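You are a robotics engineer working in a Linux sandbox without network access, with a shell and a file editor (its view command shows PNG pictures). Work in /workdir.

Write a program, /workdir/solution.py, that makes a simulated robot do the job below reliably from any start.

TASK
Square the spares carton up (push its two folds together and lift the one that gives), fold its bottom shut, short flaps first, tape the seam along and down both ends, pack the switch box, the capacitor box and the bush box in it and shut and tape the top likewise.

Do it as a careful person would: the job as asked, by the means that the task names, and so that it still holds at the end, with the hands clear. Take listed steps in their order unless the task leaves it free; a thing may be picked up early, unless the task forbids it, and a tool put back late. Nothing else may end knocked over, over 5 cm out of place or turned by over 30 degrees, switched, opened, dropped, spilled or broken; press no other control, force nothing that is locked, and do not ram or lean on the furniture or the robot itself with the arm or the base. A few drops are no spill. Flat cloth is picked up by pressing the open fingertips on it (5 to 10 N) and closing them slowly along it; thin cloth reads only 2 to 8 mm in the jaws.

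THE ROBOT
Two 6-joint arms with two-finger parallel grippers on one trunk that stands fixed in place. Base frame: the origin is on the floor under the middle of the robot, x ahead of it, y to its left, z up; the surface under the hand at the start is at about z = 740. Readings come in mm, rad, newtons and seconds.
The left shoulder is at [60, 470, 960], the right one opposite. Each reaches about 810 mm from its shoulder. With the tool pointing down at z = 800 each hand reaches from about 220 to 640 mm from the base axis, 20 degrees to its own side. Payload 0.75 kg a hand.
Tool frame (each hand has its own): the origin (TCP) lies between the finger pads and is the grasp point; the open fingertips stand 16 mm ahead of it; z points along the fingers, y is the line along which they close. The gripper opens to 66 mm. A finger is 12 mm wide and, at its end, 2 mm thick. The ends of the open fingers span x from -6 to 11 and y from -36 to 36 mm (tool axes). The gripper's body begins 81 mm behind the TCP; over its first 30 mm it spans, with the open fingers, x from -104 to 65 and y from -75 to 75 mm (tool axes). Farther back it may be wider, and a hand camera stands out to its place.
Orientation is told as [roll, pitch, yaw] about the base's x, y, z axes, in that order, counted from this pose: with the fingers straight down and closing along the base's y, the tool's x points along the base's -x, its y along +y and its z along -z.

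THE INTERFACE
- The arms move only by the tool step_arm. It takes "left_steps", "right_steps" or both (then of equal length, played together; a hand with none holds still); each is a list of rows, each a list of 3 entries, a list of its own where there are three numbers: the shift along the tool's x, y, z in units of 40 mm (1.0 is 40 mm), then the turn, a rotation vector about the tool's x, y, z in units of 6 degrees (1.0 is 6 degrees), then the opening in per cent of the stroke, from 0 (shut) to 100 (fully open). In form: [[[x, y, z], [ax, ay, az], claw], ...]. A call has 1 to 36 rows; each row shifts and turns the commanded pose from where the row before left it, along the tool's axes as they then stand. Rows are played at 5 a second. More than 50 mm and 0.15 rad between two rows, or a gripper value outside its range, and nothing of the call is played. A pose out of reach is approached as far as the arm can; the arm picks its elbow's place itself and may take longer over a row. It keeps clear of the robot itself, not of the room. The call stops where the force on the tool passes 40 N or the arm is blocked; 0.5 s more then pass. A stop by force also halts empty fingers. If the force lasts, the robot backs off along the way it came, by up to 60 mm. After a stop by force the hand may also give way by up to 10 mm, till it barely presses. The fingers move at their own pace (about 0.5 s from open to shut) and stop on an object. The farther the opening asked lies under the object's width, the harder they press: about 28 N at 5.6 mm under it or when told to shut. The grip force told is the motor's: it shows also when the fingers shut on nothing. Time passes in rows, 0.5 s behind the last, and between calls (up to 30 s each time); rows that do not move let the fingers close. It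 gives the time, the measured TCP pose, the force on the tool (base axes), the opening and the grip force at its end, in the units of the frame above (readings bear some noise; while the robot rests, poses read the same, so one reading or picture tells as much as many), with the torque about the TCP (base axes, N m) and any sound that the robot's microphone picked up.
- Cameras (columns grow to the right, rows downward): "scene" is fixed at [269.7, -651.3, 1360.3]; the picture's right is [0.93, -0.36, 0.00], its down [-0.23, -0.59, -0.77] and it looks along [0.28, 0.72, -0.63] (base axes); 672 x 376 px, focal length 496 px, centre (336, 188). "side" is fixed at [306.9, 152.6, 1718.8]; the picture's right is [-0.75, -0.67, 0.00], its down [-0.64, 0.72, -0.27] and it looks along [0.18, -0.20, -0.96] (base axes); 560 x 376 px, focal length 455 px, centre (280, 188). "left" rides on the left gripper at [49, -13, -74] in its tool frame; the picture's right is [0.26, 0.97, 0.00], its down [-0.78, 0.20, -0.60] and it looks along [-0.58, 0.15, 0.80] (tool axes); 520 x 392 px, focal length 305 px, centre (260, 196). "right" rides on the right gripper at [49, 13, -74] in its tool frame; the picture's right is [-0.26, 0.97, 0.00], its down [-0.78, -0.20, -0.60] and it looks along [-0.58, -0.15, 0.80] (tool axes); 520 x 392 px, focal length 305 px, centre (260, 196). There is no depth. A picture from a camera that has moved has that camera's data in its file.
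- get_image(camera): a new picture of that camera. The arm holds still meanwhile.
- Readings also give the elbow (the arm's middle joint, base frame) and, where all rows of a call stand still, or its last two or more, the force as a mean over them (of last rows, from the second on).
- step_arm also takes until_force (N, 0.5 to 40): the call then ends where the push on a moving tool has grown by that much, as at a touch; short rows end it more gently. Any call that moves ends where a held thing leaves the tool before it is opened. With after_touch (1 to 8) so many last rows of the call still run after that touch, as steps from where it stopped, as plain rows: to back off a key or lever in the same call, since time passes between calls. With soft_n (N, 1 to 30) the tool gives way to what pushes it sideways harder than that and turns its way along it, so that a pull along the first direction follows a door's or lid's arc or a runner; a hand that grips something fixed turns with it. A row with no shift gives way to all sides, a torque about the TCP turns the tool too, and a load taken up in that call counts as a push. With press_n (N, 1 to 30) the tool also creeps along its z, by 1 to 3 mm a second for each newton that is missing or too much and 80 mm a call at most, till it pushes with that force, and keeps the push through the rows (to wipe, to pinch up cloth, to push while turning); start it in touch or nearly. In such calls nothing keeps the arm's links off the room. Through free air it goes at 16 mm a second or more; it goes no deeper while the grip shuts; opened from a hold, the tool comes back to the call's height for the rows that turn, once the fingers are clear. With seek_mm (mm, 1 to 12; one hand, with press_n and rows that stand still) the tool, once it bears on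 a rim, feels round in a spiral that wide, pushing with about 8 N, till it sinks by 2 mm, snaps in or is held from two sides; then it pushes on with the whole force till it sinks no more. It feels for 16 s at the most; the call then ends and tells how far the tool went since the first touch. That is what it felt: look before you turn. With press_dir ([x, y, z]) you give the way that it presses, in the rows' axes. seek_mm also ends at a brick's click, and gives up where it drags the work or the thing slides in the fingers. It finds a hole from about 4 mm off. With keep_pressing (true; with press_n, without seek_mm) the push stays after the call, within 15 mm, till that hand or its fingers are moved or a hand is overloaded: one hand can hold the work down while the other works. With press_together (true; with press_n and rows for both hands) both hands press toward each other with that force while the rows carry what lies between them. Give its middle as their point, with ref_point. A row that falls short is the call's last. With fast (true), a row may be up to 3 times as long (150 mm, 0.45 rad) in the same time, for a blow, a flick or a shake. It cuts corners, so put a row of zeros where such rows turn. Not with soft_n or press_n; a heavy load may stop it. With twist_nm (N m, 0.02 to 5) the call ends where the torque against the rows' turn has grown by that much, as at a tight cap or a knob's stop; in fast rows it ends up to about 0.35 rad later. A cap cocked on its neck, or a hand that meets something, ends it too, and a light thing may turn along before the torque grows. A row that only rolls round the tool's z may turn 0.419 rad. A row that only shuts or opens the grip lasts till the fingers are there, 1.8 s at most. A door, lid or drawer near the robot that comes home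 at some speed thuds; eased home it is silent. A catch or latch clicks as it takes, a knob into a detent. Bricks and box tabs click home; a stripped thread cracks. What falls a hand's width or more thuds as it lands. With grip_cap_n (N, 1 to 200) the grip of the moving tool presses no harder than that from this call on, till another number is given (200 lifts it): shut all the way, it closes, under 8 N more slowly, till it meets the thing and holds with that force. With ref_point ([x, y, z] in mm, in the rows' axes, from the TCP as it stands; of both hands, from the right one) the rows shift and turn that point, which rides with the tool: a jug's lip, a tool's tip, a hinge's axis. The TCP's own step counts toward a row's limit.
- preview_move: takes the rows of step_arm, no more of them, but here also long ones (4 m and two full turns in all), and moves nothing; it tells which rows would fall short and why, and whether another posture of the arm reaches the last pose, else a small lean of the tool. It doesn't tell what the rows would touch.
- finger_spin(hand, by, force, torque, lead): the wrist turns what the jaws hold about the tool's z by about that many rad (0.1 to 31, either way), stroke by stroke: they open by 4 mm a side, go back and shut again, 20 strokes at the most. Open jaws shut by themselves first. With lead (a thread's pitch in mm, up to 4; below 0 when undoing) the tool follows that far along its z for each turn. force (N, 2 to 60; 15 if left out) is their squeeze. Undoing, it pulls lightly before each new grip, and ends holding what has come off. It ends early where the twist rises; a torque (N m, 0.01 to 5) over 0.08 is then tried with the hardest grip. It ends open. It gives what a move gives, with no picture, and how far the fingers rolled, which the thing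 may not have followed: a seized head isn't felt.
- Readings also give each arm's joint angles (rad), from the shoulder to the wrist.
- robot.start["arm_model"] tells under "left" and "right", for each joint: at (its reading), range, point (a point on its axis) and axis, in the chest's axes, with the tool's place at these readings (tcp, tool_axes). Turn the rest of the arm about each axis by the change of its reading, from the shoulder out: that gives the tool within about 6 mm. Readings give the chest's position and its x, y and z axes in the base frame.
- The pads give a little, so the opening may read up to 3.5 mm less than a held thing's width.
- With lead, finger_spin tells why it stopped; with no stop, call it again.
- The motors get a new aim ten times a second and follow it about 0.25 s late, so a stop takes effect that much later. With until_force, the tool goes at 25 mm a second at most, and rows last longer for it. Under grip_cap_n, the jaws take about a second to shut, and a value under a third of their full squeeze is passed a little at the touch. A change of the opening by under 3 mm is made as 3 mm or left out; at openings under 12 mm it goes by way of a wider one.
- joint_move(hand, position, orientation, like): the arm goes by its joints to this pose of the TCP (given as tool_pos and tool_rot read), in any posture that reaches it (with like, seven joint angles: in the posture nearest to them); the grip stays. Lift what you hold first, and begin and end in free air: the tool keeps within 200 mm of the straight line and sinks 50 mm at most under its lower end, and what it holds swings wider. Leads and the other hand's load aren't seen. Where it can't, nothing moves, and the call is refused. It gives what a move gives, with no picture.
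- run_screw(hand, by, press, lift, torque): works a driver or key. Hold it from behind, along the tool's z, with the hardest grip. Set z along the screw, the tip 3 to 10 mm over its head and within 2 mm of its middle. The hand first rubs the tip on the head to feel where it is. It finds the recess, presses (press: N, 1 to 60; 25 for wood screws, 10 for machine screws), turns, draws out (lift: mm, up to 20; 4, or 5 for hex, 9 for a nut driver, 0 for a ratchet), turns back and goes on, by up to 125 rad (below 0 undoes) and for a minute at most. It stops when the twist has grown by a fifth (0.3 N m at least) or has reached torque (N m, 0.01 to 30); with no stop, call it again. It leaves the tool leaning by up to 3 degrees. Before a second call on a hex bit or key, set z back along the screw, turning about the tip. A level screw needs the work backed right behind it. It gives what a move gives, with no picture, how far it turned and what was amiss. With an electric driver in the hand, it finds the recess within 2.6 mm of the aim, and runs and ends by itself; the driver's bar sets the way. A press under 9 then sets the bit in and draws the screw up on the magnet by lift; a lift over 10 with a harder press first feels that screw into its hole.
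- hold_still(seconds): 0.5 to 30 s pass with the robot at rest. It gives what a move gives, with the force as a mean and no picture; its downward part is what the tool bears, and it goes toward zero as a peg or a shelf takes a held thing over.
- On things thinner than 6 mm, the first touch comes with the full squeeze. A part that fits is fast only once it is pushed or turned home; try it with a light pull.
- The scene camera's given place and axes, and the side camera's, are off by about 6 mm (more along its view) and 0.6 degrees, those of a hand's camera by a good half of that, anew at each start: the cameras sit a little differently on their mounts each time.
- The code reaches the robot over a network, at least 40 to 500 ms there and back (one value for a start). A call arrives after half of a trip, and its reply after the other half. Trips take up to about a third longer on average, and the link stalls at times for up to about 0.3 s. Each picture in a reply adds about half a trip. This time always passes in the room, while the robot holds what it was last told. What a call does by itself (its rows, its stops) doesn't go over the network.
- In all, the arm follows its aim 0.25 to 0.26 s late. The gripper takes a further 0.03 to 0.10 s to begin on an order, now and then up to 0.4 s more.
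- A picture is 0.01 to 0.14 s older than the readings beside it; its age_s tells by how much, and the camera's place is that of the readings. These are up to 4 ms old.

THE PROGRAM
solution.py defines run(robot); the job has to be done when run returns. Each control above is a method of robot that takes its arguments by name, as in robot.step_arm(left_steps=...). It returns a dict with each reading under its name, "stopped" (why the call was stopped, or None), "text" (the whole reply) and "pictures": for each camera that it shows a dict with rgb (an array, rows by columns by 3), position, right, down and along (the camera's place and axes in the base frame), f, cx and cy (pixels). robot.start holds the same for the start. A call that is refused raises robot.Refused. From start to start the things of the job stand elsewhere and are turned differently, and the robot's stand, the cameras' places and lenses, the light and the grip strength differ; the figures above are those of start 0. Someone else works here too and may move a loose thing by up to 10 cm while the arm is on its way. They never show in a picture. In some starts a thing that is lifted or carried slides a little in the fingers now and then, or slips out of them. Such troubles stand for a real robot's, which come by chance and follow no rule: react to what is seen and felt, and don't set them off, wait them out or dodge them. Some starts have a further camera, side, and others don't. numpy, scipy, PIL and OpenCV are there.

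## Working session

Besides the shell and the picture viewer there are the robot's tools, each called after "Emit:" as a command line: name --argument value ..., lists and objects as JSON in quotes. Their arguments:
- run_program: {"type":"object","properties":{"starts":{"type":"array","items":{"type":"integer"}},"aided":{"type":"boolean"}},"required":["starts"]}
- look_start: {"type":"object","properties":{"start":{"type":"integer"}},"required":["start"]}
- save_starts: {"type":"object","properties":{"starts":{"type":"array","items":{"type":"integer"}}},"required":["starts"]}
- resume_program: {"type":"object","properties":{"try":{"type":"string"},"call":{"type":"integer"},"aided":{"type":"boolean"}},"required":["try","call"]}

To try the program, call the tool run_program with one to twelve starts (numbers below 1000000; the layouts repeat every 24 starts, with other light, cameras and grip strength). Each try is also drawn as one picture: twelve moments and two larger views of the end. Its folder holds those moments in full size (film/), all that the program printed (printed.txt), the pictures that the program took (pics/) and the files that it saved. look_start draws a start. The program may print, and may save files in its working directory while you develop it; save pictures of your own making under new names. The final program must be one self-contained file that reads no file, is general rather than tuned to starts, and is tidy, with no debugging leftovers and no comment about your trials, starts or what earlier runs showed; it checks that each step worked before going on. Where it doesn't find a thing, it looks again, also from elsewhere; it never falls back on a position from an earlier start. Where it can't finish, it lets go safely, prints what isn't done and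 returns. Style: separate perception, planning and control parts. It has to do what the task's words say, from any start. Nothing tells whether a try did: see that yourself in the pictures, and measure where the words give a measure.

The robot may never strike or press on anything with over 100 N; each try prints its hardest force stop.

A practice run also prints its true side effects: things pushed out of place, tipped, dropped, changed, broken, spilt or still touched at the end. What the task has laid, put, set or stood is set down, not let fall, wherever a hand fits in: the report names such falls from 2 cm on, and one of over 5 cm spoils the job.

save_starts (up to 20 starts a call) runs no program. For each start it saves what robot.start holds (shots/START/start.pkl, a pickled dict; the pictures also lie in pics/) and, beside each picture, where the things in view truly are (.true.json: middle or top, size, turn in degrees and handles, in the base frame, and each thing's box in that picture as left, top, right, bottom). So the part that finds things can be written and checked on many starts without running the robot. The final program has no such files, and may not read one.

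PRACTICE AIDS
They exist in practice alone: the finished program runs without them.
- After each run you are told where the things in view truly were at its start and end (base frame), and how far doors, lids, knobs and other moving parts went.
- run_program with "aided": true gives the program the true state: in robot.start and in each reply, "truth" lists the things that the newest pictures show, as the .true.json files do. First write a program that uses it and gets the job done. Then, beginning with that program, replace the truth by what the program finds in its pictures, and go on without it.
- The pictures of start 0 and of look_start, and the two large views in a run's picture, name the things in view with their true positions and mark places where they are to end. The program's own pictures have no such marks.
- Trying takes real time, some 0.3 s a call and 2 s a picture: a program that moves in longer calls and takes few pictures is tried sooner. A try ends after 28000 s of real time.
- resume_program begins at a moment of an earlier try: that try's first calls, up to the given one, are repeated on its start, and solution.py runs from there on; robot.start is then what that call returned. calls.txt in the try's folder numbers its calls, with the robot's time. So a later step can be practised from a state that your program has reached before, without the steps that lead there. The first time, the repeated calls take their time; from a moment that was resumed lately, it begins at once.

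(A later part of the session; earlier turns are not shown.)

Emit:
run_program --starts '[21,45,69,93,22,46,70,94]' --aided true

```text
start 21: the program ran to its end; ended at 166 s after 71 calls; force stops 0; side effects: none; picture: runs/089_start21/film.png
truly, at the start (base frame, mm): spares carton middle [452.0, 30.0, 742.0], turned -90.0 degrees; switch box middle [537.0, 285.0, 762.0], turned -87.0 degrees; spares carton inside top [410.0, 30.0, 818.0], turned -90.0 degrees; capacitor box middle [367.0, 285.0, 761.0], turned -93.0 degrees; bush box middle [452.0, 285.0, 759.0], turned -90.0 degrees; spares carton front bottom flap middle [366.0, 30.0, 742.0], turned to 0.0 degrees (shut 90.0, open 0.0); spares carton left bottom flap middle [370.0, 65.0, 748.0], turned to 0.0 degrees (shut 90.0, open 0.0); spares carton back bottom flap middle [366.0, -120.0, 751.0], turned to 0.0 degrees (shut 90.0, open 0.0); spares carton left wall middle [452.0, 65.0, 748.0], turned to 2.0 degrees (shut 90.0, open 0.0); spares carton back wall middle [452.0, -120.0, 751.0], turned to 178.0 degrees (shut 90.0, open 0.0); spares tray middle [452.0, 285.0, 746.0], turned -90.0 degrees; spares carton left top flap middle [535.0, 65.0, 748.0], turned to 0.0 degrees (shut 90.0, open 0.0); spares carton front top flap middle [539.0, 30.0, 742.0], turned to 0.0 degrees (shut 90.0, open 0.0); spares carton back top flap middle [539.0, -120.0, 751.0], turned to 0.0 degrees (shut 90.0, open 0.0); leaflet middle [742.0, -45.0, 873.0], turned -90.0 degrees
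truly, at the end (base frame, mm): spares carton middle [452.0, 30.0, 742.0], turned -90.0 degrees; switch box middle [537.0, 285.0, 762.0], turned -87.0 degrees; spares carton inside top [410.0, 30.0, 818.0], turned -90.0 degrees; capacitor box middle [367.0, 285.0, 761.0], turned -93.0 degrees; bush box middle [452.0, 285.0, 759.0], turned -90.0 degrees; red tape gun middle [415.0, -347.0, 769.0], turned 2.0 degrees; spares tray middle [452.0, 285.0, 746.0], turned -90.0 degrees; spares carton left bottom flap middle [370.0, 65.0, 748.0], turned to 0.0 degrees (shut 90.0, open 0.0); spares carton left wall middle [452.0, 65.0, 748.0], turned to 2.0 degrees (shut 90.0, open 0.0); spares carton front bottom flap middle [366.0, 30.0, 742.0], turned to 0.0 degrees (shut 90.0, open 0.0); spares carton left top flap middle [535.0, 65.0, 748.0], turned to 0.0 degrees (shut 90.0, open 0.0); spares carton front top flap middle [539.0, 30.0, 742.0], turned to 0.0 degrees (shut 90.0, open 0.0); spares carton right bottom flap middle [370.0, -155.0, 744.0], turned to -0.0 degrees (shut 90.0, open 0.0); spares carton right wall middle [453.0, -155.0, 744.0], turned to 2.0 degrees (shut 90.0, open 0.0); spares carton back bottom flap middle [366.0, -120.0, 751.0], turned to 0.0 degrees (shut 90.0, open 0.0); spares carton back wall middle [452.0, -120.0, 751.0], turned to 178.0 degrees (shut 90.0, open 0.0)
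truly, parts that move: spares carton front bottom flap turns from 90 (shut) to 0 (open) degrees: 0 at the start, 0 to 0 on the way, 0 at the end; spares carton left bottom flap turns from 90 (shut) to 0 (open) degrees: 0 at the start, 0 to 0 on the way, 0 at the end; spares carton back bottom flap turns from 90 (shut) to 0 (open) degrees: 0 at the start, 0 to 0 on the way, 0 at the end; spares carton left wall turns from 90 (shut) to 0 (open) degrees: 2 at the start, 2 to 2 on the way, 2 at the end; spares carton back wall turns from 90 (shut) to 0 (open) degrees: 178 at the start, 178 to 178 on the way, 178 at the end; spares carton left top flap turns from 90 (shut) to 0 (open) degrees: 0 at the start, 0 to 0 on the way, 0 at the end; spares carton front top flap turns from 90 (shut) to 0 (open) degrees: 0 at the start, 0 to 0 on the way, 0 at the end; spares carton back top flap turns from 90 (shut) to 0 (open) degrees: 0 at the start, 0 to 0 on the way, 0 at the end

start 45: the program ran to its end; ended at 128 s after 56 calls; force stops 0; side effects: none; picture: runs/089_start45/film.png
truly, at the start (base frame, mm): spares carton middle [452.0, 30.0, 742.0], turned -90.0 degrees; switch box middle [537.0, 285.0, 762.0], turned -87.0 degrees; spares carton inside top [410.0, 30.0, 818.0], turned -90.0 degrees; capacitor box middle [367.0, 285.0, 761.0], turned -93.0 degrees; bush box middle [452.0, 285.0, 759.0], turned -90.0 degrees; spares carton back bottom flap middle [366.0, -120.0, 751.0], turned to 0.0 degrees (shut 90.0, open 0.0); spares carton front bottom flap middle [366.0, 30.0, 742.0], turned to 0.0 degrees (shut 90.0, open 0.0); spares carton left bottom flap middle [370.0, 65.0, 748.0], turned to 0.0 degrees (shut 90.0, open 0.0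); spares tray middle [452.0, 285.0, 746.0], turned -90.0 degrees; spares carton right bottom flap middle [370.0, -155.0, 744.0], turned to -0.0 degrees (shut 90.0, open 0.0); spares carton back wall middle [453.0, -120.0, 751.0], turned to 178.0 degrees (shut 90.0, open 0.0); spares carton left wall middle [452.0, 65.0, 748.0], turned to 2.0 degrees (shut 90.0, open 0.0); spares carton right wall middle [453.0, -155.0, 744.0], turned to 2.0 degrees (shut 90.0, open 0.0); spares carton back top flap middle [539.0, -120.0, 751.0], turned to 0.0 degrees (shut 90.0, open 0.0); spares carton left top flap middle [535.0, 65.0, 748.0], turned to 0.0 degrees (shut 90.0, open 0.0); spares carton front top flap middle [539.0, 30.0, 742.0], turned to 0.0 degrees (shut 90.0, open 0.0)
truly, at the end (base frame, mm): switch box middle [537.0, 285.0, 762.0], turned -87.0 degrees; spares carton inside top [410.0, 30.0, 818.0], turned -90.0 degrees; capacitor box middle [367.0, 285.0, 761.0], turned -93.0 degrees; bush box middle [452.0, 285.0, 759.0], turned -90.0 degrees; red tape gun middle [427.0, -357.0, 769.0], turned -2.0 degrees; spares carton left wall middle [452.0, 65.0, 748.0], turned to 2.0 degrees (shut 90.0, open 0.0); spares carton left top flap middle [535.0, 65.0, 748.0], turned to 0.0 degrees (shut 90.0, open 0.0); spares carton front top flap middle [539.0, 30.0, 742.0], turned to 0.0 degrees (shut 90.0, open 0.0); spares carton left bottom flap middle [370.0, 65.0, 748.0], turned to 0.0 degrees (shut 90.0, open 0.0); spares tray middle [452.0, 285.0, 746.0], turned -90.0 degrees; spares carton front bottom flap middle [366.0, 30.0, 742.0], turned to 0.0 degrees (shut 90.0, open 0.0); spares carton right bottom flap middle [370.0, -155.0, 744.0], turned to -0.0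 degrees (shut 90.0, open 0.0); spares carton right wall middle [453.0, -155.0, 744.0], turned to 2.0 degrees (shut 90.0, open 0.0); spares carton back wall middle [453.0, -120.0, 751.0], turned to 178.0 degrees (shut 90.0, open 0.0); spares carton back top flap middle [539.0, -120.0, 751.0], turned to 0.0 degrees (shut 90.0, open 0.0); leaflet middle [742.0, -45.0, 873.0], turned -90.0 degrees
truly, parts that move: spares carton back bottom flap turns from 90 (shut) to 0 (open) degrees: 0 at the start, 0 to 0 on the way, 0 at the end; spares carton front bottom flap turns from 90 (shut) to 0 (open) degrees: 0 at the start, 0 to 0 on the way, 0 at the end; spares carton left bottom flap turns from 90 (shut) to 0 (open) degrees: 0 at the start, 0 to 0 on the way, 0 at the end; spares carton right bottom flap turns from 90 (shut) to 0 (open) degrees: -0 at the start, -0 to -0 on the way, -0 at the end; spares carton back wall turns from 90 (shut) to 0 (open) degrees: 178 at the start, 178 to 178 on the way, 178 at the end; spares carton left wall turns from 90 (shut) to 0 (open) degrees: 2 at the start, 2 to 2 on the way, 2 at the end; spares carton right wall turns from 90 (shut) to 0 (open) degrees: 2 at the start, 2 to 2 on the way, 2 at the end; spares carton back top flap turns from 90 (shut) to 0 (open) degrees: 0 at the start, 0 to 0 on the way, 0 at the end

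start 69: the program ran to its end; ended at 137 s after 56 calls; force stops 0; side effects: none; picture: runs/089_start69/film.png
truly, at the start (base frame, mm): spares carton middle [452.0, 30.0, 742.0], turned -90.0 degrees; switch box middle [537.0, 285.0, 762.0], turned -87.0 degrees; spares carton inside top [410.0, 30.0, 818.0], turned -90.0 degrees; capacitor box middle [367.0, 285.0, 761.0], turned -93.0 degrees; bush box middle [452.0, 285.0, 759.0], turned -90.0 degrees; spares carton back bottom flap middle [366.0, -120.0, 751.0], turned to 0.0 degrees (shut 90.0, open 0.0); spares carton front bottom flap middle [366.0, 30.0, 742.0], turned to 0.0 degrees (shut 90.0, open 0.0); spares carton left bottom flap middle [370.0, 65.0, 748.0], turned to 0.0 degrees (shut 90.0, open 0.0); spares carton back wall middle [453.0, -120.0, 751.0], turned to 178.0 degrees (shut 90.0, open 0.0); spares carton left wall middle [452.0, 65.0, 748.0], turned to 2.0 degrees (shut 90.0, open 0.0); spares carton right wall middle [453.0, -155.0, 744.0], turned to 2.0 degrees (shut 90.0, open 0.0); spares carton back top flap middle [539.0, -120.0, 751.0], turned to 0.0 degrees (shut 90.0, open 0.0); spares carton front top flap middle [539.0, 30.0, 742.0], turned to 0.0 degrees (shut 90.0, open 0.0); spares carton left top flap middle [535.0, 65.0, 748.0], turned to 0.0 degrees (shut 90.0, open 0.0); spares carton right top flap middle [535.0, -155.0, 744.0], turned to -0.0 degrees (shut 90.0, open 0.0); spares tray middle [452.0, 285.0, 746.0], turned -90.0 degrees
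truly, at the end (base frame, mm): spares carton middle [452.0, 30.0, 742.0], turned -90.0 degrees; switch box middle [537.0, 285.0, 762.0], turned -87.0 degrees; spares carton inside top [410.0, 30.0, 818.0], turned -90.0 degrees; capacitor box middle [367.0, 285.0, 761.0], turned -93.0 degrees; bush box middle [452.0, 285.0, 759.0], turned -90.0 degrees; red tape gun middle [427.0, -357.0, 769.0], turned -2.0 degrees; spares carton left bottom flap middle [370.0, 65.0, 748.0], turned to 0.0 degrees (shut 90.0, open 0.0); spares carton front bottom flap middle [366.0, 30.0, 742.0], turned to 0.0 degrees (shut 90.0, open 0.0); spares carton left wall middle [452.0, 65.0, 748.0], turned to 2.0 degrees (shut 90.0, open 0.0); spares tray middle [452.0, 285.0, 746.0], turned -90.0 degrees; spares carton right bottom flap middle [370.0, -155.0, 744.0], turned to -0.0 degrees (shut 90.0, open 0.0); spares carton right wall middle [453.0, -155.0, 744.0], turned to 2.0 degrees (shut 90.0, open 0.0); spares carton left top flap middle [535.0, 65.0, 748.0], turned to 0.0 degrees (shut 90.0, open 0.0); spares carton right top flap middle [535.0, -155.0, 744.0], turned to -0.0 degrees (shut 90.0, open 0.0); spares carton back bottom flap middle [366.0, -120.0, 751.0], turned to 0.0 degrees (shut 90.0, open 0.0); spares carton front top flap middle [539.0, 30.0, 742.0], turned to 0.0 degrees (shut 90.0, open 0.0)
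truly, parts that move: spares carton back bottom flap turns from 90 (shut) to 0 (open) degrees: 0 at the start, 0 to 0 on the way, 0 at the end; spares carton front bottom flap turns from 90 (shut) to 0 (open) degrees: 0 at the start, 0 to 0 on the way, 0 at the end; spares carton left bottom flap turns from 90 (shut) to 0 (open) degrees: 0 at the start, 0 to 0 on the way, 0 at the end; spares carton back wall turns from 90 (shut) to 0 (open) degrees: 178 at the start, 178 to 178 on the way, 178 at the end; spares carton left wall turns from 90 (shut) to 0 (open) degrees: 2 at the start, 2 to 2 on the way, 2 at the end; spares carton right wall turns from 90 (shut) to 0 (open) degrees: 2 at the start, 2 to 2 on the way, 2 at the end; spares carton back top flap turns from 90 (shut) to 0 (open) degrees: 0 at the start, 0 to 0 on the way, 0 at the end; spares carton front top flap turns from 90 (shut) to 0 (open) degrees: 0 at the start, 0 to 0 on the way, 0 at the end

start 93: the program ran to its end; ended at 160 s after 71 calls; force stops 0; side effects: none; picture: runs/089_start93/film.png
truly, at the start (base frame, mm): spares carton middle [452.0, 30.0, 742.0], turned -90.0 degrees; switch box middle [537.0, 285.0, 762.0], turned -87.0 degrees; spares carton inside top [410.0, 30.0, 818.0], turned -90.0 degrees; capacitor box middle [367.0, 285.0, 761.0], turned -93.0 degrees; bush box middle [452.0, 285.0, 759.0], turned -90.0 degrees; spares tray middle [452.0, 285.0, 746.0], turned -90.0 degrees; spares carton back bottom flap middle [366.0, -120.0, 751.0], turned to 0.0 degrees (shut 90.0, open 0.0); spares carton front bottom flap middle [366.0, 30.0, 742.0], turned to 0.0 degrees (shut 90.0, open 0.0); spares carton left bottom flap middle [370.0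, 65.0, 748.0], turned to 0.0 degrees (shut 90.0, open 0.0); spares carton back wall middle [452.0, -120.0, 751.0], turned to 178.0 degrees (shut 90.0, open 0.0); spares carton left wall middle [452.0, 65.0, 748.0], turned to 2.0 degrees (shut 90.0, open 0.0); spares carton right wall middle [453.0, -155.0, 744.0], turned to 2.0 degrees (shut 90.0, open 0.0); spares carton left top flap middle [535.0, 65.0, 748.0], turned to 0.0 degrees (shut 90.0, open 0.0); spares carton back top flap middle [539.0, -120.0, 751.0], turned to 0.0 degrees (shut 90.0, open 0.0); spares carton front top flap middle [539.0, 30.0, 742.0], turned to 0.0 degrees (shut 90.0, open 0.0)
truly, at the end (base frame, mm): spares carton middle [452.0, 30.0, 742.0], turned -90.0 degrees; switch box middle [537.0, 285.0, 762.0], turned -87.0 degrees; spares carton inside top [410.0, 30.0, 818.0], turned -90.0 degrees; capacitor box middle [367.0, 285.0, 761.0], turned -93.0 degrees; bush box middle [452.0, 285.0, 759.0], turned -90.0 degrees; red tape gun middle [401.0, -343.0, 769.0], turned 2.0 degrees; spares carton left bottom flap middle [370.0, 65.0, 748.0], turned to 0.0 degrees (shut 90.0, open 0.0); spares carton front bottom flap middle [366.0, 30.0, 742.0], turned to 0.0 degrees (shut 90.0, open 0.0); spares carton left wall middle [452.0, 65.0, 748.0], turned to 2.0 degrees (shut 90.0, open 0.0); spares tray middle [452.0, 285.0, 746.0], turned -90.0 degrees; spares carton right bottom flap middle [370.0, -155.0, 744.0], turned to -0.0 degrees (shut 90.0, open 0.0); spares carton right wall middle [453.0, -155.0, 744.0], turned to 2.0 degrees (shut 90.0, open 0.0); spares carton back bottom flap middle [366.0, -120.0, 751.0], turned to 0.0 degrees (shut 90.0, open 0.0); spares carton left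 top flap middle [535.0, 65.0, 748.0], turned to 0.0 degrees (shut 90.0, open 0.0); spares carton back wall middle [452.0, -120.0, 751.0], turned to 178.0 degrees (shut 90.0, open 0.0); spares carton right top flap middle [535.0, -155.0, 744.0], turned to -0.0 degrees (shut 90.0, open 0.0)
truly, parts that move: spares carton back bottom flap turns from 90 (shut) to 0 (open) degrees: 0 at the start, 0 to 0 on the way, 0 at the end; spares carton front bottom flap turns from 90 (shut) to 0 (open) degrees: 0 at the start, 0 to 0 on the way, 0 at the end; spares carton left bottom flap turns from 90 (shut) to 0 (open) degrees: 0 at the start, 0 to 0 on the way, 0 at the end; spares carton back wall turns from 90 (shut) to 0 (open) degrees: 178 at the start, 178 to 178 on the way, 178 at the end; spares carton left wall turns from 90 (shut) to 0 (open) degrees: 2 at the start, 2 to 2 on the way, 2 at the end; spares carton right wall turns from 90 (shut) to 0 (open) degrees: 2 at the start, 2 to 2 on the way, 2 at the end; spares carton left top flap turns from 90 (shut) to 0 (open) degrees: 0 at the start, 0 to 0 on the way, 0 at the end; spares carton back top flap turns from 90 (shut) to 0 (open) degrees: 0 at the start, 0 to 0 on the way, 0 at the end

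start 22: the program ran to its end; ended at 136 s after 56 calls; force stops 0; side effects: none; picture: runs/089_start22/film.png
truly, at the start (base frame, mm): spares carton middle [452.0, 30.0, 742.0], turned -90.0 degrees; switch box middle [537.0, 285.0, 762.0], turned -87.0 degrees; spares carton inside top [410.0, 30.0, 818.0], turned -90.0 degrees; capacitor box middle [367.0, 285.0, 761.0], turned -93.0 degrees; bush box middle [452.0, 285.0, 759.0], turned -90.0 degrees; spares tray middle [452.0, 285.0, 746.0], turned -90.0 degrees; spares carton back bottom flap middle [366.0, -120.0, 751.0], turned to 0.0 degrees (shut 90.0, open 0.0); spares carton front bottom flap middle [366.0, 30.0, 742.0], turned to 0.0 degrees (shut 90.0, open 0.0); spares carton left bottom flap middle [370.0, 65.0, 748.0], turned to 0.0 degrees (shut 90.0, open 0.0); spares carton back wall middle [452.0, -120.0, 751.0], turned to 178.0 degrees (shut 90.0, open 0.0); spares carton left wall middle [452.0, 65.0, 748.0], turned to 2.0 degrees (shut 90.0, open 0.0); spares carton back top flap middle [539.0, -120.0, 751.0], turned to 0.0 degrees (shut 90.0, open 0.0); spares carton front top flap middle [539.0, 30.0, 742.0], turned to 0.0 degrees (shut 90.0, open 0.0); spares carton left top flap middle [535.0, 65.0, 748.0], turned to 0.0 degrees (shut 90.0, open 0.0); leaflet middle [742.0, -45.0, 873.0], turned -90.0 degrees; red tape gun middle [472.0, -375.0, 769.0], turned 0.0 degrees
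truly, at the end (base frame, mm): spares carton middle [452.0, 30.0, 742.0], turned -90.0 degrees; switch box middle [537.0, 285.0, 762.0], turned -87.0 degrees; spares carton inside top [410.0, 30.0, 818.0], turned -90.0 degrees; capacitor box middle [367.0, 285.0, 761.0], turned -93.0 degrees; bush box middle [452.0, 285.0, 759.0], turned -90.0 degrees; red tape gun middle [428.0, -360.0, 769.0], turned 0.0 degrees; spares carton left bottom flap middle [370.0, 65.0, 748.0], turned to 0.0 degrees (shut 90.0, open 0.0); spares carton front bottom flap middle [366.0, 30.0, 742.0], turned to 0.0 degrees (shut 90.0, open 0.0); spares carton back bottom flap middle [366.0, -120.0, 751.0], turned to 0.0 degrees (shut 90.0, open 0.0); spares carton left wall middle [452.0, 65.0, 748.0], turned to 2.0 degrees (shut 90.0, open 0.0); spares carton right bottom flap middle [370.0, -155.0, 744.0], turned to -0.0 degrees (shut 90.0, open 0.0); spares carton right wall middle [453.0, -155.0, 744.0], turned to 2.0 degrees (shut 90.0, open 0.0); spares carton right top flap middle [535.0, -155.0, 744.0], turned to -0.0 degrees (shut 90.0, open 0.0); spares carton back wall middle [452.0, -120.0, 751.0], turned to 178.0 degrees (shut 90.0, open 0.0); spares carton back top flap middle [539.0, -120.0, 751.0], turned to 0.0 degrees (shut 90.0, open 0.0); spares tray middle [452.0, 285.0, 746.0], turned -90.0 degrees
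truly, parts that move: spares carton back bottom flap turns from 90 (shut) to 0 (open) degrees: 0 at the start, 0 to 0 on the way, 0 at the end; spares carton front bottom flap turns from 90 (shut) to 0 (open) degrees: 0 at the start, 0 to 0 on the way, 0 at the end; spares carton left bottom flap turns from 90 (shut) to 0 (open) degrees: 0 at the start, 0 to 0 on the way, 0 at the end; spares carton back wall turns from 90 (shut) to 0 (open) degrees: 178 at the start, 178 to 178 on the way, 178 at the end; spares carton left wall turns from 90 (shut) to 0 (open) degrees: 2 at the start, 2 to 2 on the way, 2 at the end; spares carton back top flap turns from 90 (shut) to 0 (open) degrees: 0 at the start, 0 to 0 on the way, 0 at the end; spares carton front top flap turns from 90 (shut) to 0 (open) degrees: 0 at the start, 0 to 0 on the way, 0 at the end; spares carton left top flap turns from 90 (shut) to 0 (open) degrees: 0 at the start, 0 to 0 on the way, 0 at the end

start 46: the program ran to its end; ended at 127 s after 56 calls; force stops 0; side effects: none; picture: runs/089_start46/film.png
truly, at the start (base frame, mm): spares carton middle [452.0, 30.0, 742.0], turned -90.0 degrees; switch box middle [537.0, 285.0, 762.0], turned -87.0 degrees; spares carton inside top [410.0, 30.0, 818.0], turned -90.0 degrees; capacitor box middle [367.0, 285.0, 761.0], turned -93.0 degrees; bush box middle [452.0, 285.0, 759.0], turned -90.0 degrees; spares carton back bottom flap middle [366.0, -120.0, 751.0], turned to 0.0 degrees (shut 90.0, open 0.0); spares tray middle [452.0, 285.0, 746.0], turned -90.0 degrees; spares carton back wall middle [452.0, -120.0, 751.0], turned to 178.0 degrees (shut 90.0, open 0.0); spares carton front bottom flap middle [366.0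, 30.0, 742.0], turned to 0.0 degrees (shut 90.0, open 0.0); spares carton left bottom flap middle [370.0, 65.0, 748.0], turned to 0.0 degrees (shut 90.0, open 0.0); spares carton left wall middle [452.0, 65.0, 748.0], turned to 2.0 degrees (shut 90.0, open 0.0); spares carton back top flap middle [539.0, -120.0, 751.0], turned to 0.0 degrees (shut 90.0, open 0.0); spares carton front top flap middle [539.0, 30.0, 742.0], turned to 0.0 degrees (shut 90.0, open 0.0); spares carton left top flap middle [535.0, 65.0, 748.0], turned to 0.0 degrees (shut 90.0, open 0.0); red tape gun middle [472.0, -375.0, 769.0], turned 0.0 degrees; leaflet middle [742.0, -45.0, 873.0], turned -90.0 degrees
truly, at the end (base frame, mm): switch box middle [537.0, 285.0, 762.0], turned -87.0 degrees; spares carton inside top [410.0, 30.0, 818.0], turned -90.0 degrees; capacitor box middle [367.0, 285.0, 761.0], turned -93.0 degrees; bush box middle [452.0, 285.0, 759.0], turned -90.0 degrees; red tape gun middle [424.0, -358.0, 769.0], turned -2.0 degrees; spares carton left wall middle [452.0, 65.0, 748.0], turned to 2.0 degrees (shut 90.0, open 0.0); spares carton left top flap middle [535.0, 65.0, 748.0], turned to 0.0 degrees (shut 90.0, open 0.0); spares carton front top flap middle [539.0, 30.0, 742.0], turned to 0.0 degrees (shut 90.0, open 0.0); spares carton left bottom flap middle [370.0, 65.0, 748.0], turned to 0.0 degrees (shut 90.0, open 0.0); spares carton front bottom flap middle [366.0, 30.0, 742.0], turned to 0.0 degrees (shut 90.0, open 0.0); spares tray middle [452.0, 285.0, 746.0], turned -90.0 degrees; spares carton back wall middle [452.0, -120.0, 751.0], turned to 178.0 degrees (shut 90.0, open 0.0); spares carton back top flap middle [539.0, -120.0, 751.0], turned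 to 0.0 degrees (shut 90.0, open 0.0); leaflet middle [742.0, -45.0, 873.0], turned -90.0 degrees; spares carton back bottom flap middle [366.0, -120.0, 751.0], turned to 0.0 degrees (shut 90.0, open 0.0); spares carton right wall middle [453.0, -155.0, 744.0], turned to 2.0 degrees (shut 90.0, open 0.0)
truly, parts that move: spares carton back bottom flap turns from 90 (shut) to 0 (open) degrees: 0 at the start, 0 to 0 on the way, 0 at the end; spares carton back wall turns from 90 (shut) to 0 (open) degrees: 178 at the start, 178 to 178 on the way, 178 at the end; spares carton front bottom flap turns from 90 (shut) to 0 (open) degrees: 0 at the start, 0 to 0 on the way, 0 at the end; spares carton left bottom flap turns from 90 (shut) to 0 (open) degrees: 0 at the start, 0 to 0 on the way, 0 at the end; spares carton left wall turns from 90 (shut) to 0 (open) degrees: 2 at the start, 2 to 2 on the way, 2 at the end; spares carton back top flap turns from 90 (shut) to 0 (open) degrees: 0 at the start, 0 to 0 on the way, 0 at the end; spares carton front top flap turns from 90 (shut) to 0 (open) degrees: 0 at the start, 0 to 0 on the way, 0 at the end; spares carton left top flap turns from 90 (shut) to 0 (open) degrees: 0 at the start, 0 to 0 on the way, 0 at the end

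start 70: the program ran to its end; ended at 186 s after 71 calls; force stops 0; side effects: none; picture: runs/089_start70/film.png
truly, at the start (base frame, mm): spares carton middle [452.0, 30.0, 742.0], turned -90.0 degrees; switch box middle [537.0, 285.0, 762.0], turned -87.0 degrees; spares carton inside top [410.0, 30.0, 818.0], turned -90.0 degrees; capacitor box middle [367.0, 285.0, 761.0], turned -93.0 degrees; bush box middle [452.0, 285.0, 759.0], turned -90.0 degrees; spares carton back bottom flap middle [366.0, -120.0, 751.0], turned to 0.0 degrees (shut 90.0, open 0.0); spares carton front bottom flap middle [366.0, 30.0, 742.0], turned to 0.0 degrees (shut 90.0, open 0.0); spares carton left bottom flap middle [370.0, 65.0, 748.0], turned to 0.0 degrees (shut 90.0, open 0.0); spares carton back wall middle [452.0, -120.0, 751.0], turned to 178.0 degrees (shut 90.0, open 0.0); spares tray middle [452.0, 285.0, 746.0], turned -90.0 degrees; spares carton left wall middle [452.0, 65.0, 748.0], turned to 2.0 degrees (shut 90.0, open 0.0); spares carton back top flap middle [539.0, -120.0, 751.0], turned to 0.0 degrees (shut 90.0, open 0.0); spares carton front top flap middle [539.0, 30.0, 742.0], turned to 0.0 degrees (shut 90.0, open 0.0); spares carton left top flap middle [535.0, 65.0, 748.0], turned to 0.0 degrees (shut 90.0, open 0.0)
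truly, at the end (base frame, mm): spares carton middle [452.0, 30.0, 742.0], turned -90.0 degrees; switch box middle [537.0, 285.0, 762.0], turned -87.0 degrees; spares carton inside top [410.0, 30.0, 818.0], turned -90.0 degrees; capacitor box middle [367.0, 285.0, 761.0], turned -93.0 degrees; bush box middle [452.0, 285.0, 759.0], turned -90.0 degrees; red tape gun middle [394.0, -339.0, 769.0], turned 3.0 degrees; spares carton left wall middle [452.0, 65.0, 748.0], turned to 2.0 degrees (shut 90.0, open 0.0); spares carton left top flap middle [535.0, 65.0, 748.0], turned to 0.0 degrees (shut 90.0, open 0.0); spares carton front top flap middle [539.0, 30.0, 742.0], turned to 0.0 degrees (shut 90.0, open 0.0); spares carton left bottom flap middle [370.0, 65.0, 748.0], turned to 0.0 degrees (shut 90.0, open 0.0); spares carton front bottom flap middle [366.0, 30.0, 742.0], turned to 0.0 degrees (shut 90.0, open 0.0); spares tray middle [452.0, 285.0, 746.0], turned -90.0 degrees; spares carton back wall middle [452.0, -120.0, 751.0], turned to 178.0 degrees (shut 90.0, open 0.0); spares carton back top flap middle [539.0, -120.0, 751.0], turned to 0.0 degrees (shut 90.0, open 0.0); leaflet middle [742.0, -45.0, 873.0], turned -90.0 degrees; spares carton right wall middle [453.0, -155.0, 744.0], turned to 2.0 degrees (shut 90.0, open 0.0)
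truly, parts that move: spares carton back bottom flap turns from 90 (shut) to 0 (open) degrees: 0 at the start, 0 to 0 on the way, 0 at the end; spares carton front bottom flap turns from 90 (shut) to 0 (open) degrees: 0 at the start, 0 to 0 on the way, 0 at the end; spares carton left bottom flap turns from 90 (shut) to 0 (open) degrees: 0 at the start, 0 to 0 on the way, 0 at the end; spares carton back wall turns from 90 (shut) to 0 (open) degrees: 178 at the start, 178 to 178 on the way, 178 at the end; spares carton left wall turns from 90 (shut) to 0 (open) degrees: 2 at the start, 2 to 2 on the way, 2 at the end; spares carton back top flap turns from 90 (shut) to 0 (open) degrees: 0 at the start, 0 to 0 on the way, 0 at the end; spares carton front top flap turns from 90 (shut) to 0 (open) degrees: 0 at the start, 0 to 0 on the way, 0 at the end; spares carton left top flap turns from 90 (shut) to 0 (open) degrees: 0 at the start, 0 to 0 on the way, 0 at the end

start 94: the program ran to its end; ended at 142 s after 56 calls; force stops 0; side effects: none; picture: runs/089_start94/film.png
truly, at the start (base frame, mm): spares carton middle [452.0, 30.0, 742.0], turned -90.0 degrees; switch box middle [537.0, 285.0, 762.0], turned -87.0 degrees; spares carton inside top [410.0, 30.0, 818.0], turned -90.0 degrees; capacitor box middle [367.0, 285.0, 761.0], turned -93.0 degrees; bush box middle [452.0, 285.0, 759.0], turned -90.0 degrees; spares tray middle [452.0, 285.0, 746.0], turned -90.0 degrees; spares carton back bottom flap middle [366.0, -120.0, 751.0], turned to 0.0 degrees (shut 90.0, open 0.0); spares carton front bottom flap middle [366.0, 30.0, 742.0], turned to 0.0 degrees (shut 90.0, open 0.0); spares carton left bottom flap middle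 [370.0, 65.0, 748.0], turned to 0.0 degrees (shut 90.0, open 0.0); spares carton back wall middle [452.0, -120.0, 751.0], turned to 178.0 degrees (shut 90.0, open 0.0); spares carton right bottom flap middle [370.0, -155.0, 744.0], turned to -0.0 degrees (shut 90.0, open 0.0); spares carton left wall middle [452.0, 65.0, 748.0], turned to 2.0 degrees (shut 90.0, open 0.0); spares carton right wall middle [453.0, -155.0, 744.0], turned to 2.0 degrees (shut 90.0, open 0.0); spares carton back top flap middle [539.0, -120.0, 751.0], turned to 0.0 degrees (shut 90.0, open 0.0); spares carton front top flap middle [539.0, 30.0, 742.0], turned to 0.0 degrees (shut 90.0, open 0.0); spares carton left top flap middle [535.0, 65.0, 748.0], turned to 0.0 degrees (shut 90.0, open 0.0)
truly, at the end (base frame, mm): switch box middle [537.0, 285.0, 762.0], turned -87.0 degrees; spares carton inside top [410.0, 30.0, 818.0], turned -90.0 degrees; capacitor box middle [367.0, 285.0, 761.0], turned -93.0 degrees; bush box middle [452.0, 285.0, 759.0], turned -90.0 degrees; red tape gun middle [428.0, -358.0, 769.0], turned -1.0 degrees; spares carton left wall middle [452.0, 65.0, 748.0], turned to 2.0 degrees (shut 90.0, open 0.0); spares carton left top flap middle [535.0, 65.0, 748.0], turned to 0.0 degrees (shut 90.0, open 0.0); spares carton front top flap middle [539.0, 30.0, 742.0], turned to 0.0 degrees (shut 90.0, open 0.0); spares carton left bottom flap middle [370.0, 65.0, 748.0], turned to 0.0 degrees (shut 90.0, open 0.0); spares carton front bottom flap middle [366.0, 30.0, 742.0], turned to 0.0 degrees (shut 90.0, open 0.0); spares tray middle [452.0, 285.0, 746.0], turned -90.0 degrees; spares carton back wall middle [452.0, -120.0, 751.0], turned to 178.0 degrees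 (shut 90.0, open 0.0); spares carton back top flap middle [539.0, -120.0, 751.0], turned to 0.0 degrees (shut 90.0, open 0.0); leaflet middle [742.0, -45.0, 873.0], turned -90.0 degrees; spares carton back bottom flap middle [366.0, -120.0, 751.0], turned to 0.0 degrees (shut 90.0, open 0.0); spares carton right top flap middle [535.0, -155.0, 744.0], turned to -0.0 degrees (shut 90.0, open 0.0)
truly, parts that move: spares carton back bottom flap turns from 90 (shut) to 0 (open) degrees: 0 at the start, 0 to 0 on the way, 0 at the end; spares carton front bottom flap turns from 90 (shut) to 0 (open) degrees: 0 at the start, 0 to 0 on the way, 0 at the end; spares carton left bottom flap turns from 90 (shut) to 0 (open) degrees: 0 at the start, 0 to 0 on the way, 0 at the end; spares carton back wall turns from 90 (shut) to 0 (open) degrees: 178 at the start, 178 to 178 on the way, 178 at the end; spares carton right bottom flap turns from 90 (shut) to 0 (open) degrees: -0 at the start, -0 to -0 on the way, -0 at the end; spares carton left wall turns from 90 (shut) to 0 (open) degrees: 2 at the start, 2 to 2 on the way, 2 at the end; spares carton right wall turns from 90 (shut) to 0 (open) degrees: 2 at the start, 2 to 2 on the way, 2 at the end; spares carton back top flap turns from 90 (shut) to 0 (open) degrees: 0 at the start, 0 to 0 on the way, 0 at the end
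```

```bash
cd /workdir; for s in 21 45 69 93 22 46 70 94; do echo == $s; sed -n '/CLOTH start/,$p' runs/089_start$s/log.txt | cut -d'|' -f1,2 | cut -c1-150 | grep "GUN\|NOTE\|CLOTH\|UNREACH\|STOP\|cut\| 7[56][0-9]\]" | grep -v "F\[.* [0-9]\] $" ; done
```

```text
== 21
CLOTH start False None
NOTE tilt 22 force 22 lean 12
GUN [611 -430] -2.1 0.2 snag 9 err [-2 -3]
#37 88s |r [637 -442 755] e[2 2 -3] F[2 -1 24] 
#39 97s |r [616 -438 760] e[5 -4 -3] F[4 -2 16] 
GUN [601 -404] 3.5 0.22 snag 5 err [-2 -5]
CLOTH after False None
NOTE tilt 22 force 22 lean 12
GUN [602 -403] 3.5 0.19 snag 5 err [-2 -4]
#53 129s |r [631 -413 755] e[3 1 -3] F[0 0 23] 
#54 136s |r [608 -406 760] e[4 1 -3] F[6 -1 15] 
GUN [556 -397] 0.4 0.22 snag -41 err [-2 -3]
CLOTH after False None
#65 158s |r [615 -419 756] e[4 2 -1] F[-1 0 12] 
#66 160s |r [640 -418 756] e[1 4 -1] F[-7 0 12] 
GUN [555 -398] -0.2 0.21 snag -47 err [-3 -4]
CLOTH pushed False None
== 45
CLOTH start False None
NOTE tilt 14 force 15 lean 8
GUN [614 -427] -0.5 0.27 snag 10 err [3 1]
#37 87s |r [641 -439 755] e[2 2 -3] F[-4 0 18] 
GUN [567 -415] -2.2 0.23 snag -8 err [3 0]
CLOTH after False None
#50 120s |r [626 -436 756] e[4 4 -1] F[1 1 11] 
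   UNREACH 51 right [650 -440 757] [0 0 0] 0.1 room 0.07 [ 0.1  1.2  0.7 -0.   1.3  0.1]
   UNREACH 52 right [622 -440 847] [0 0 0] 0.0 room 0.08 [0.1 0.9 0.9 0.  1.4 0.1]
GUN [565 -415] -2.7 0.31 snag -17 err [1 -1]
CLOTH pushed False None
== 69
CLOTH start False None
NOTE tilt 14 force 25 lean 8
GUN [614 -428] -0.3 0.31 snag 13 err [1 0]
#37 93s |r [644 -440 756] e[4 2 -3] F[2 0 24] 
#39 103s |r [620 -435 760] e[7 -6 -2] F[6 -2 17] 
GUN [567 -415] -1.8 0.3 snag -18 err [1 0]
CLOTH after False None
#50 128s |r [626 -439 757] e[4 1 0] F[-3 0 11] 
   UNREACH 51 right [650 -440 757] [0 0 0] 0.1 room 0.07 [ 0.1  1.2  0.7 -0.   1.3  0.1]
#51 131s |r [653 -438 757] e[3 3 0] F[-11 0 13] 
   UNREACH 52 right [622 -440 847] [0 0 0] 0.0 room 0.08 [0.1 0.9 0.9 0.  1.4 0.1]
GUN [567 -415] -1.6 0.29 snag -25 err [1 0]
CLOTH pushed False None
== 93
CLOTH start False None
NOTE tilt 0 force 27 lean 2
GUN [614 -426] 0.1 0.32 snag 11 err [1 1]
   UNREACH 37 right [642 -440 757] [0 0 0] 0.0 room 0.08 [0.  1.1 0.7 0.  1.4 2.1]
#37 84s |r [643 -439 755] e[1 1 -2] F[-1 1 28] 
#39 94s |r [623 -438 756] e[8 -11 -2] F[10 -2 18] 
GUN [572 -412] -1.0 0.33 snag -5 err [0 0]
CLOTH after False None
NOTE tilt 0 force 27 lean 14
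GUN [573 -410] -0.8 0.3 snag -5 err [1 1]
#53 124s |r [601 -422 756] e[3 1 -1] F[-2 1 25] 
#54 131s |r [583 -413 762] e[4 0 -1] F[4 0 20] 
GUN [544 -391] 1.6 0.31 snag -32 err [0 -1]
CLOTH after False None
#65 152s |r [601 -414 757] e[2 2 0] F[-1 -1 10] 
#66 154s |r [626 -412 756] e[0 4 -1] F[-11 0 10] 
GUN [544 -391] 1.7 0.31 snag -36 err [0 -1]
CLOTH pushed False None
== 22
CLOTH start False None
NOTE tilt 14 force 15 lean 10
GUN [608 -434] -0.9 0.33 snag 13 err [-1 -1]
#37 94s |r [638 -446 756] e[4 2 -3] F[2 0 17] 
#39 103s |r [614 -442 761] e[7 -6 -2] F[7 -2 10] 
GUN [564 -421] -1.4 0.31 snag -7 err [-2 -3]
CLOTH after False None
#50 127s |r [622 -444 756] e[4 2 -1] F[-3 0 11] 
#51 130s |r [651 -442 756] e[4 3 -1] F[-10 -1 11] 
GUN [564 -420] -1.0 0.29 snag -13 err [-1 -2]
CLOTH pushed False None
== 46
CLOTH start False None
NOTE tilt 22 force 22 lean 12
GUN [607 -433] -0.7 0.31 snag 14 err [0 1]
#37 87s |r [633 -444 755] e[0 3 -3] F[-6 1 22] 
#39 96s |r [609 -440 760] e[3 -4 -3] F[5 -3 13] 
GUN [557 -421] -2.7 0.31 snag -18 err [0 0]
CLOTH after False None
GUN [557 -421] -2.6 0.28 snag -28 err [0 1]
CLOTH pushed False None
== 70
CLOTH start False None
NOTE tilt 0 force 27 lean 2
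GUN [607 -434] -1.2 0.35 snag 14 err [-2 -1]
#37 96s |r [637 -446 753] e[3 2 -4] F[4 0 30] 
#39 106s |r [614 -446 755] e[6 -11 -3] F[7 -2 18] 
GUN [565 -417] -1.7 0.35 snag 2 err [-2 -1]
CLOTH after False None
NOTE tilt 0 force 27 lean 14
GUN [566 -416] -1.5 0.34 snag 2 err [-1 0]
#53 142s |r [594 -425 756] e[3 4 -2] F[1 0 24] 
#54 149s |r [574 -415 761] e[4 3 -2] F[6 1 18] 
GUN [532 -391] 1.9 0.32 snag -32 err [-2 -2]
CLOTH after False None
#66 178s |r [616 -411 756] e[2 4 -1] F[-9 -1 10] 
GUN [532 -390] 2.1 0.32 snag -40 err [-2 -1]
CLOTH pushed False None
== 94
CLOTH start False None
NOTE tilt 14 force 25 lean 10
GUN [608 -435] -0.7 0.34 snag 11 err [1 0]
#37 98s |r [638 -447 755] e[5 1 -3] F[1 1 24] 
#39 107s |r [613 -442 760] e[6 -6 -3] F[7 -2 16] 
GUN [561 -422] -2.2 0.33 snag -18 err [-1 -2]
CLOTH after False None
#50 130s |r [621 -443 756] e[4 4 -1] F[1 0 12] 
#51 133s |r [648 -443 757] e[3 4 0] F[-9 0 10] 
GUN [562 -421] -1.9 0.31 snag -23 err [0 -2]
CLOTH pushed False None
```

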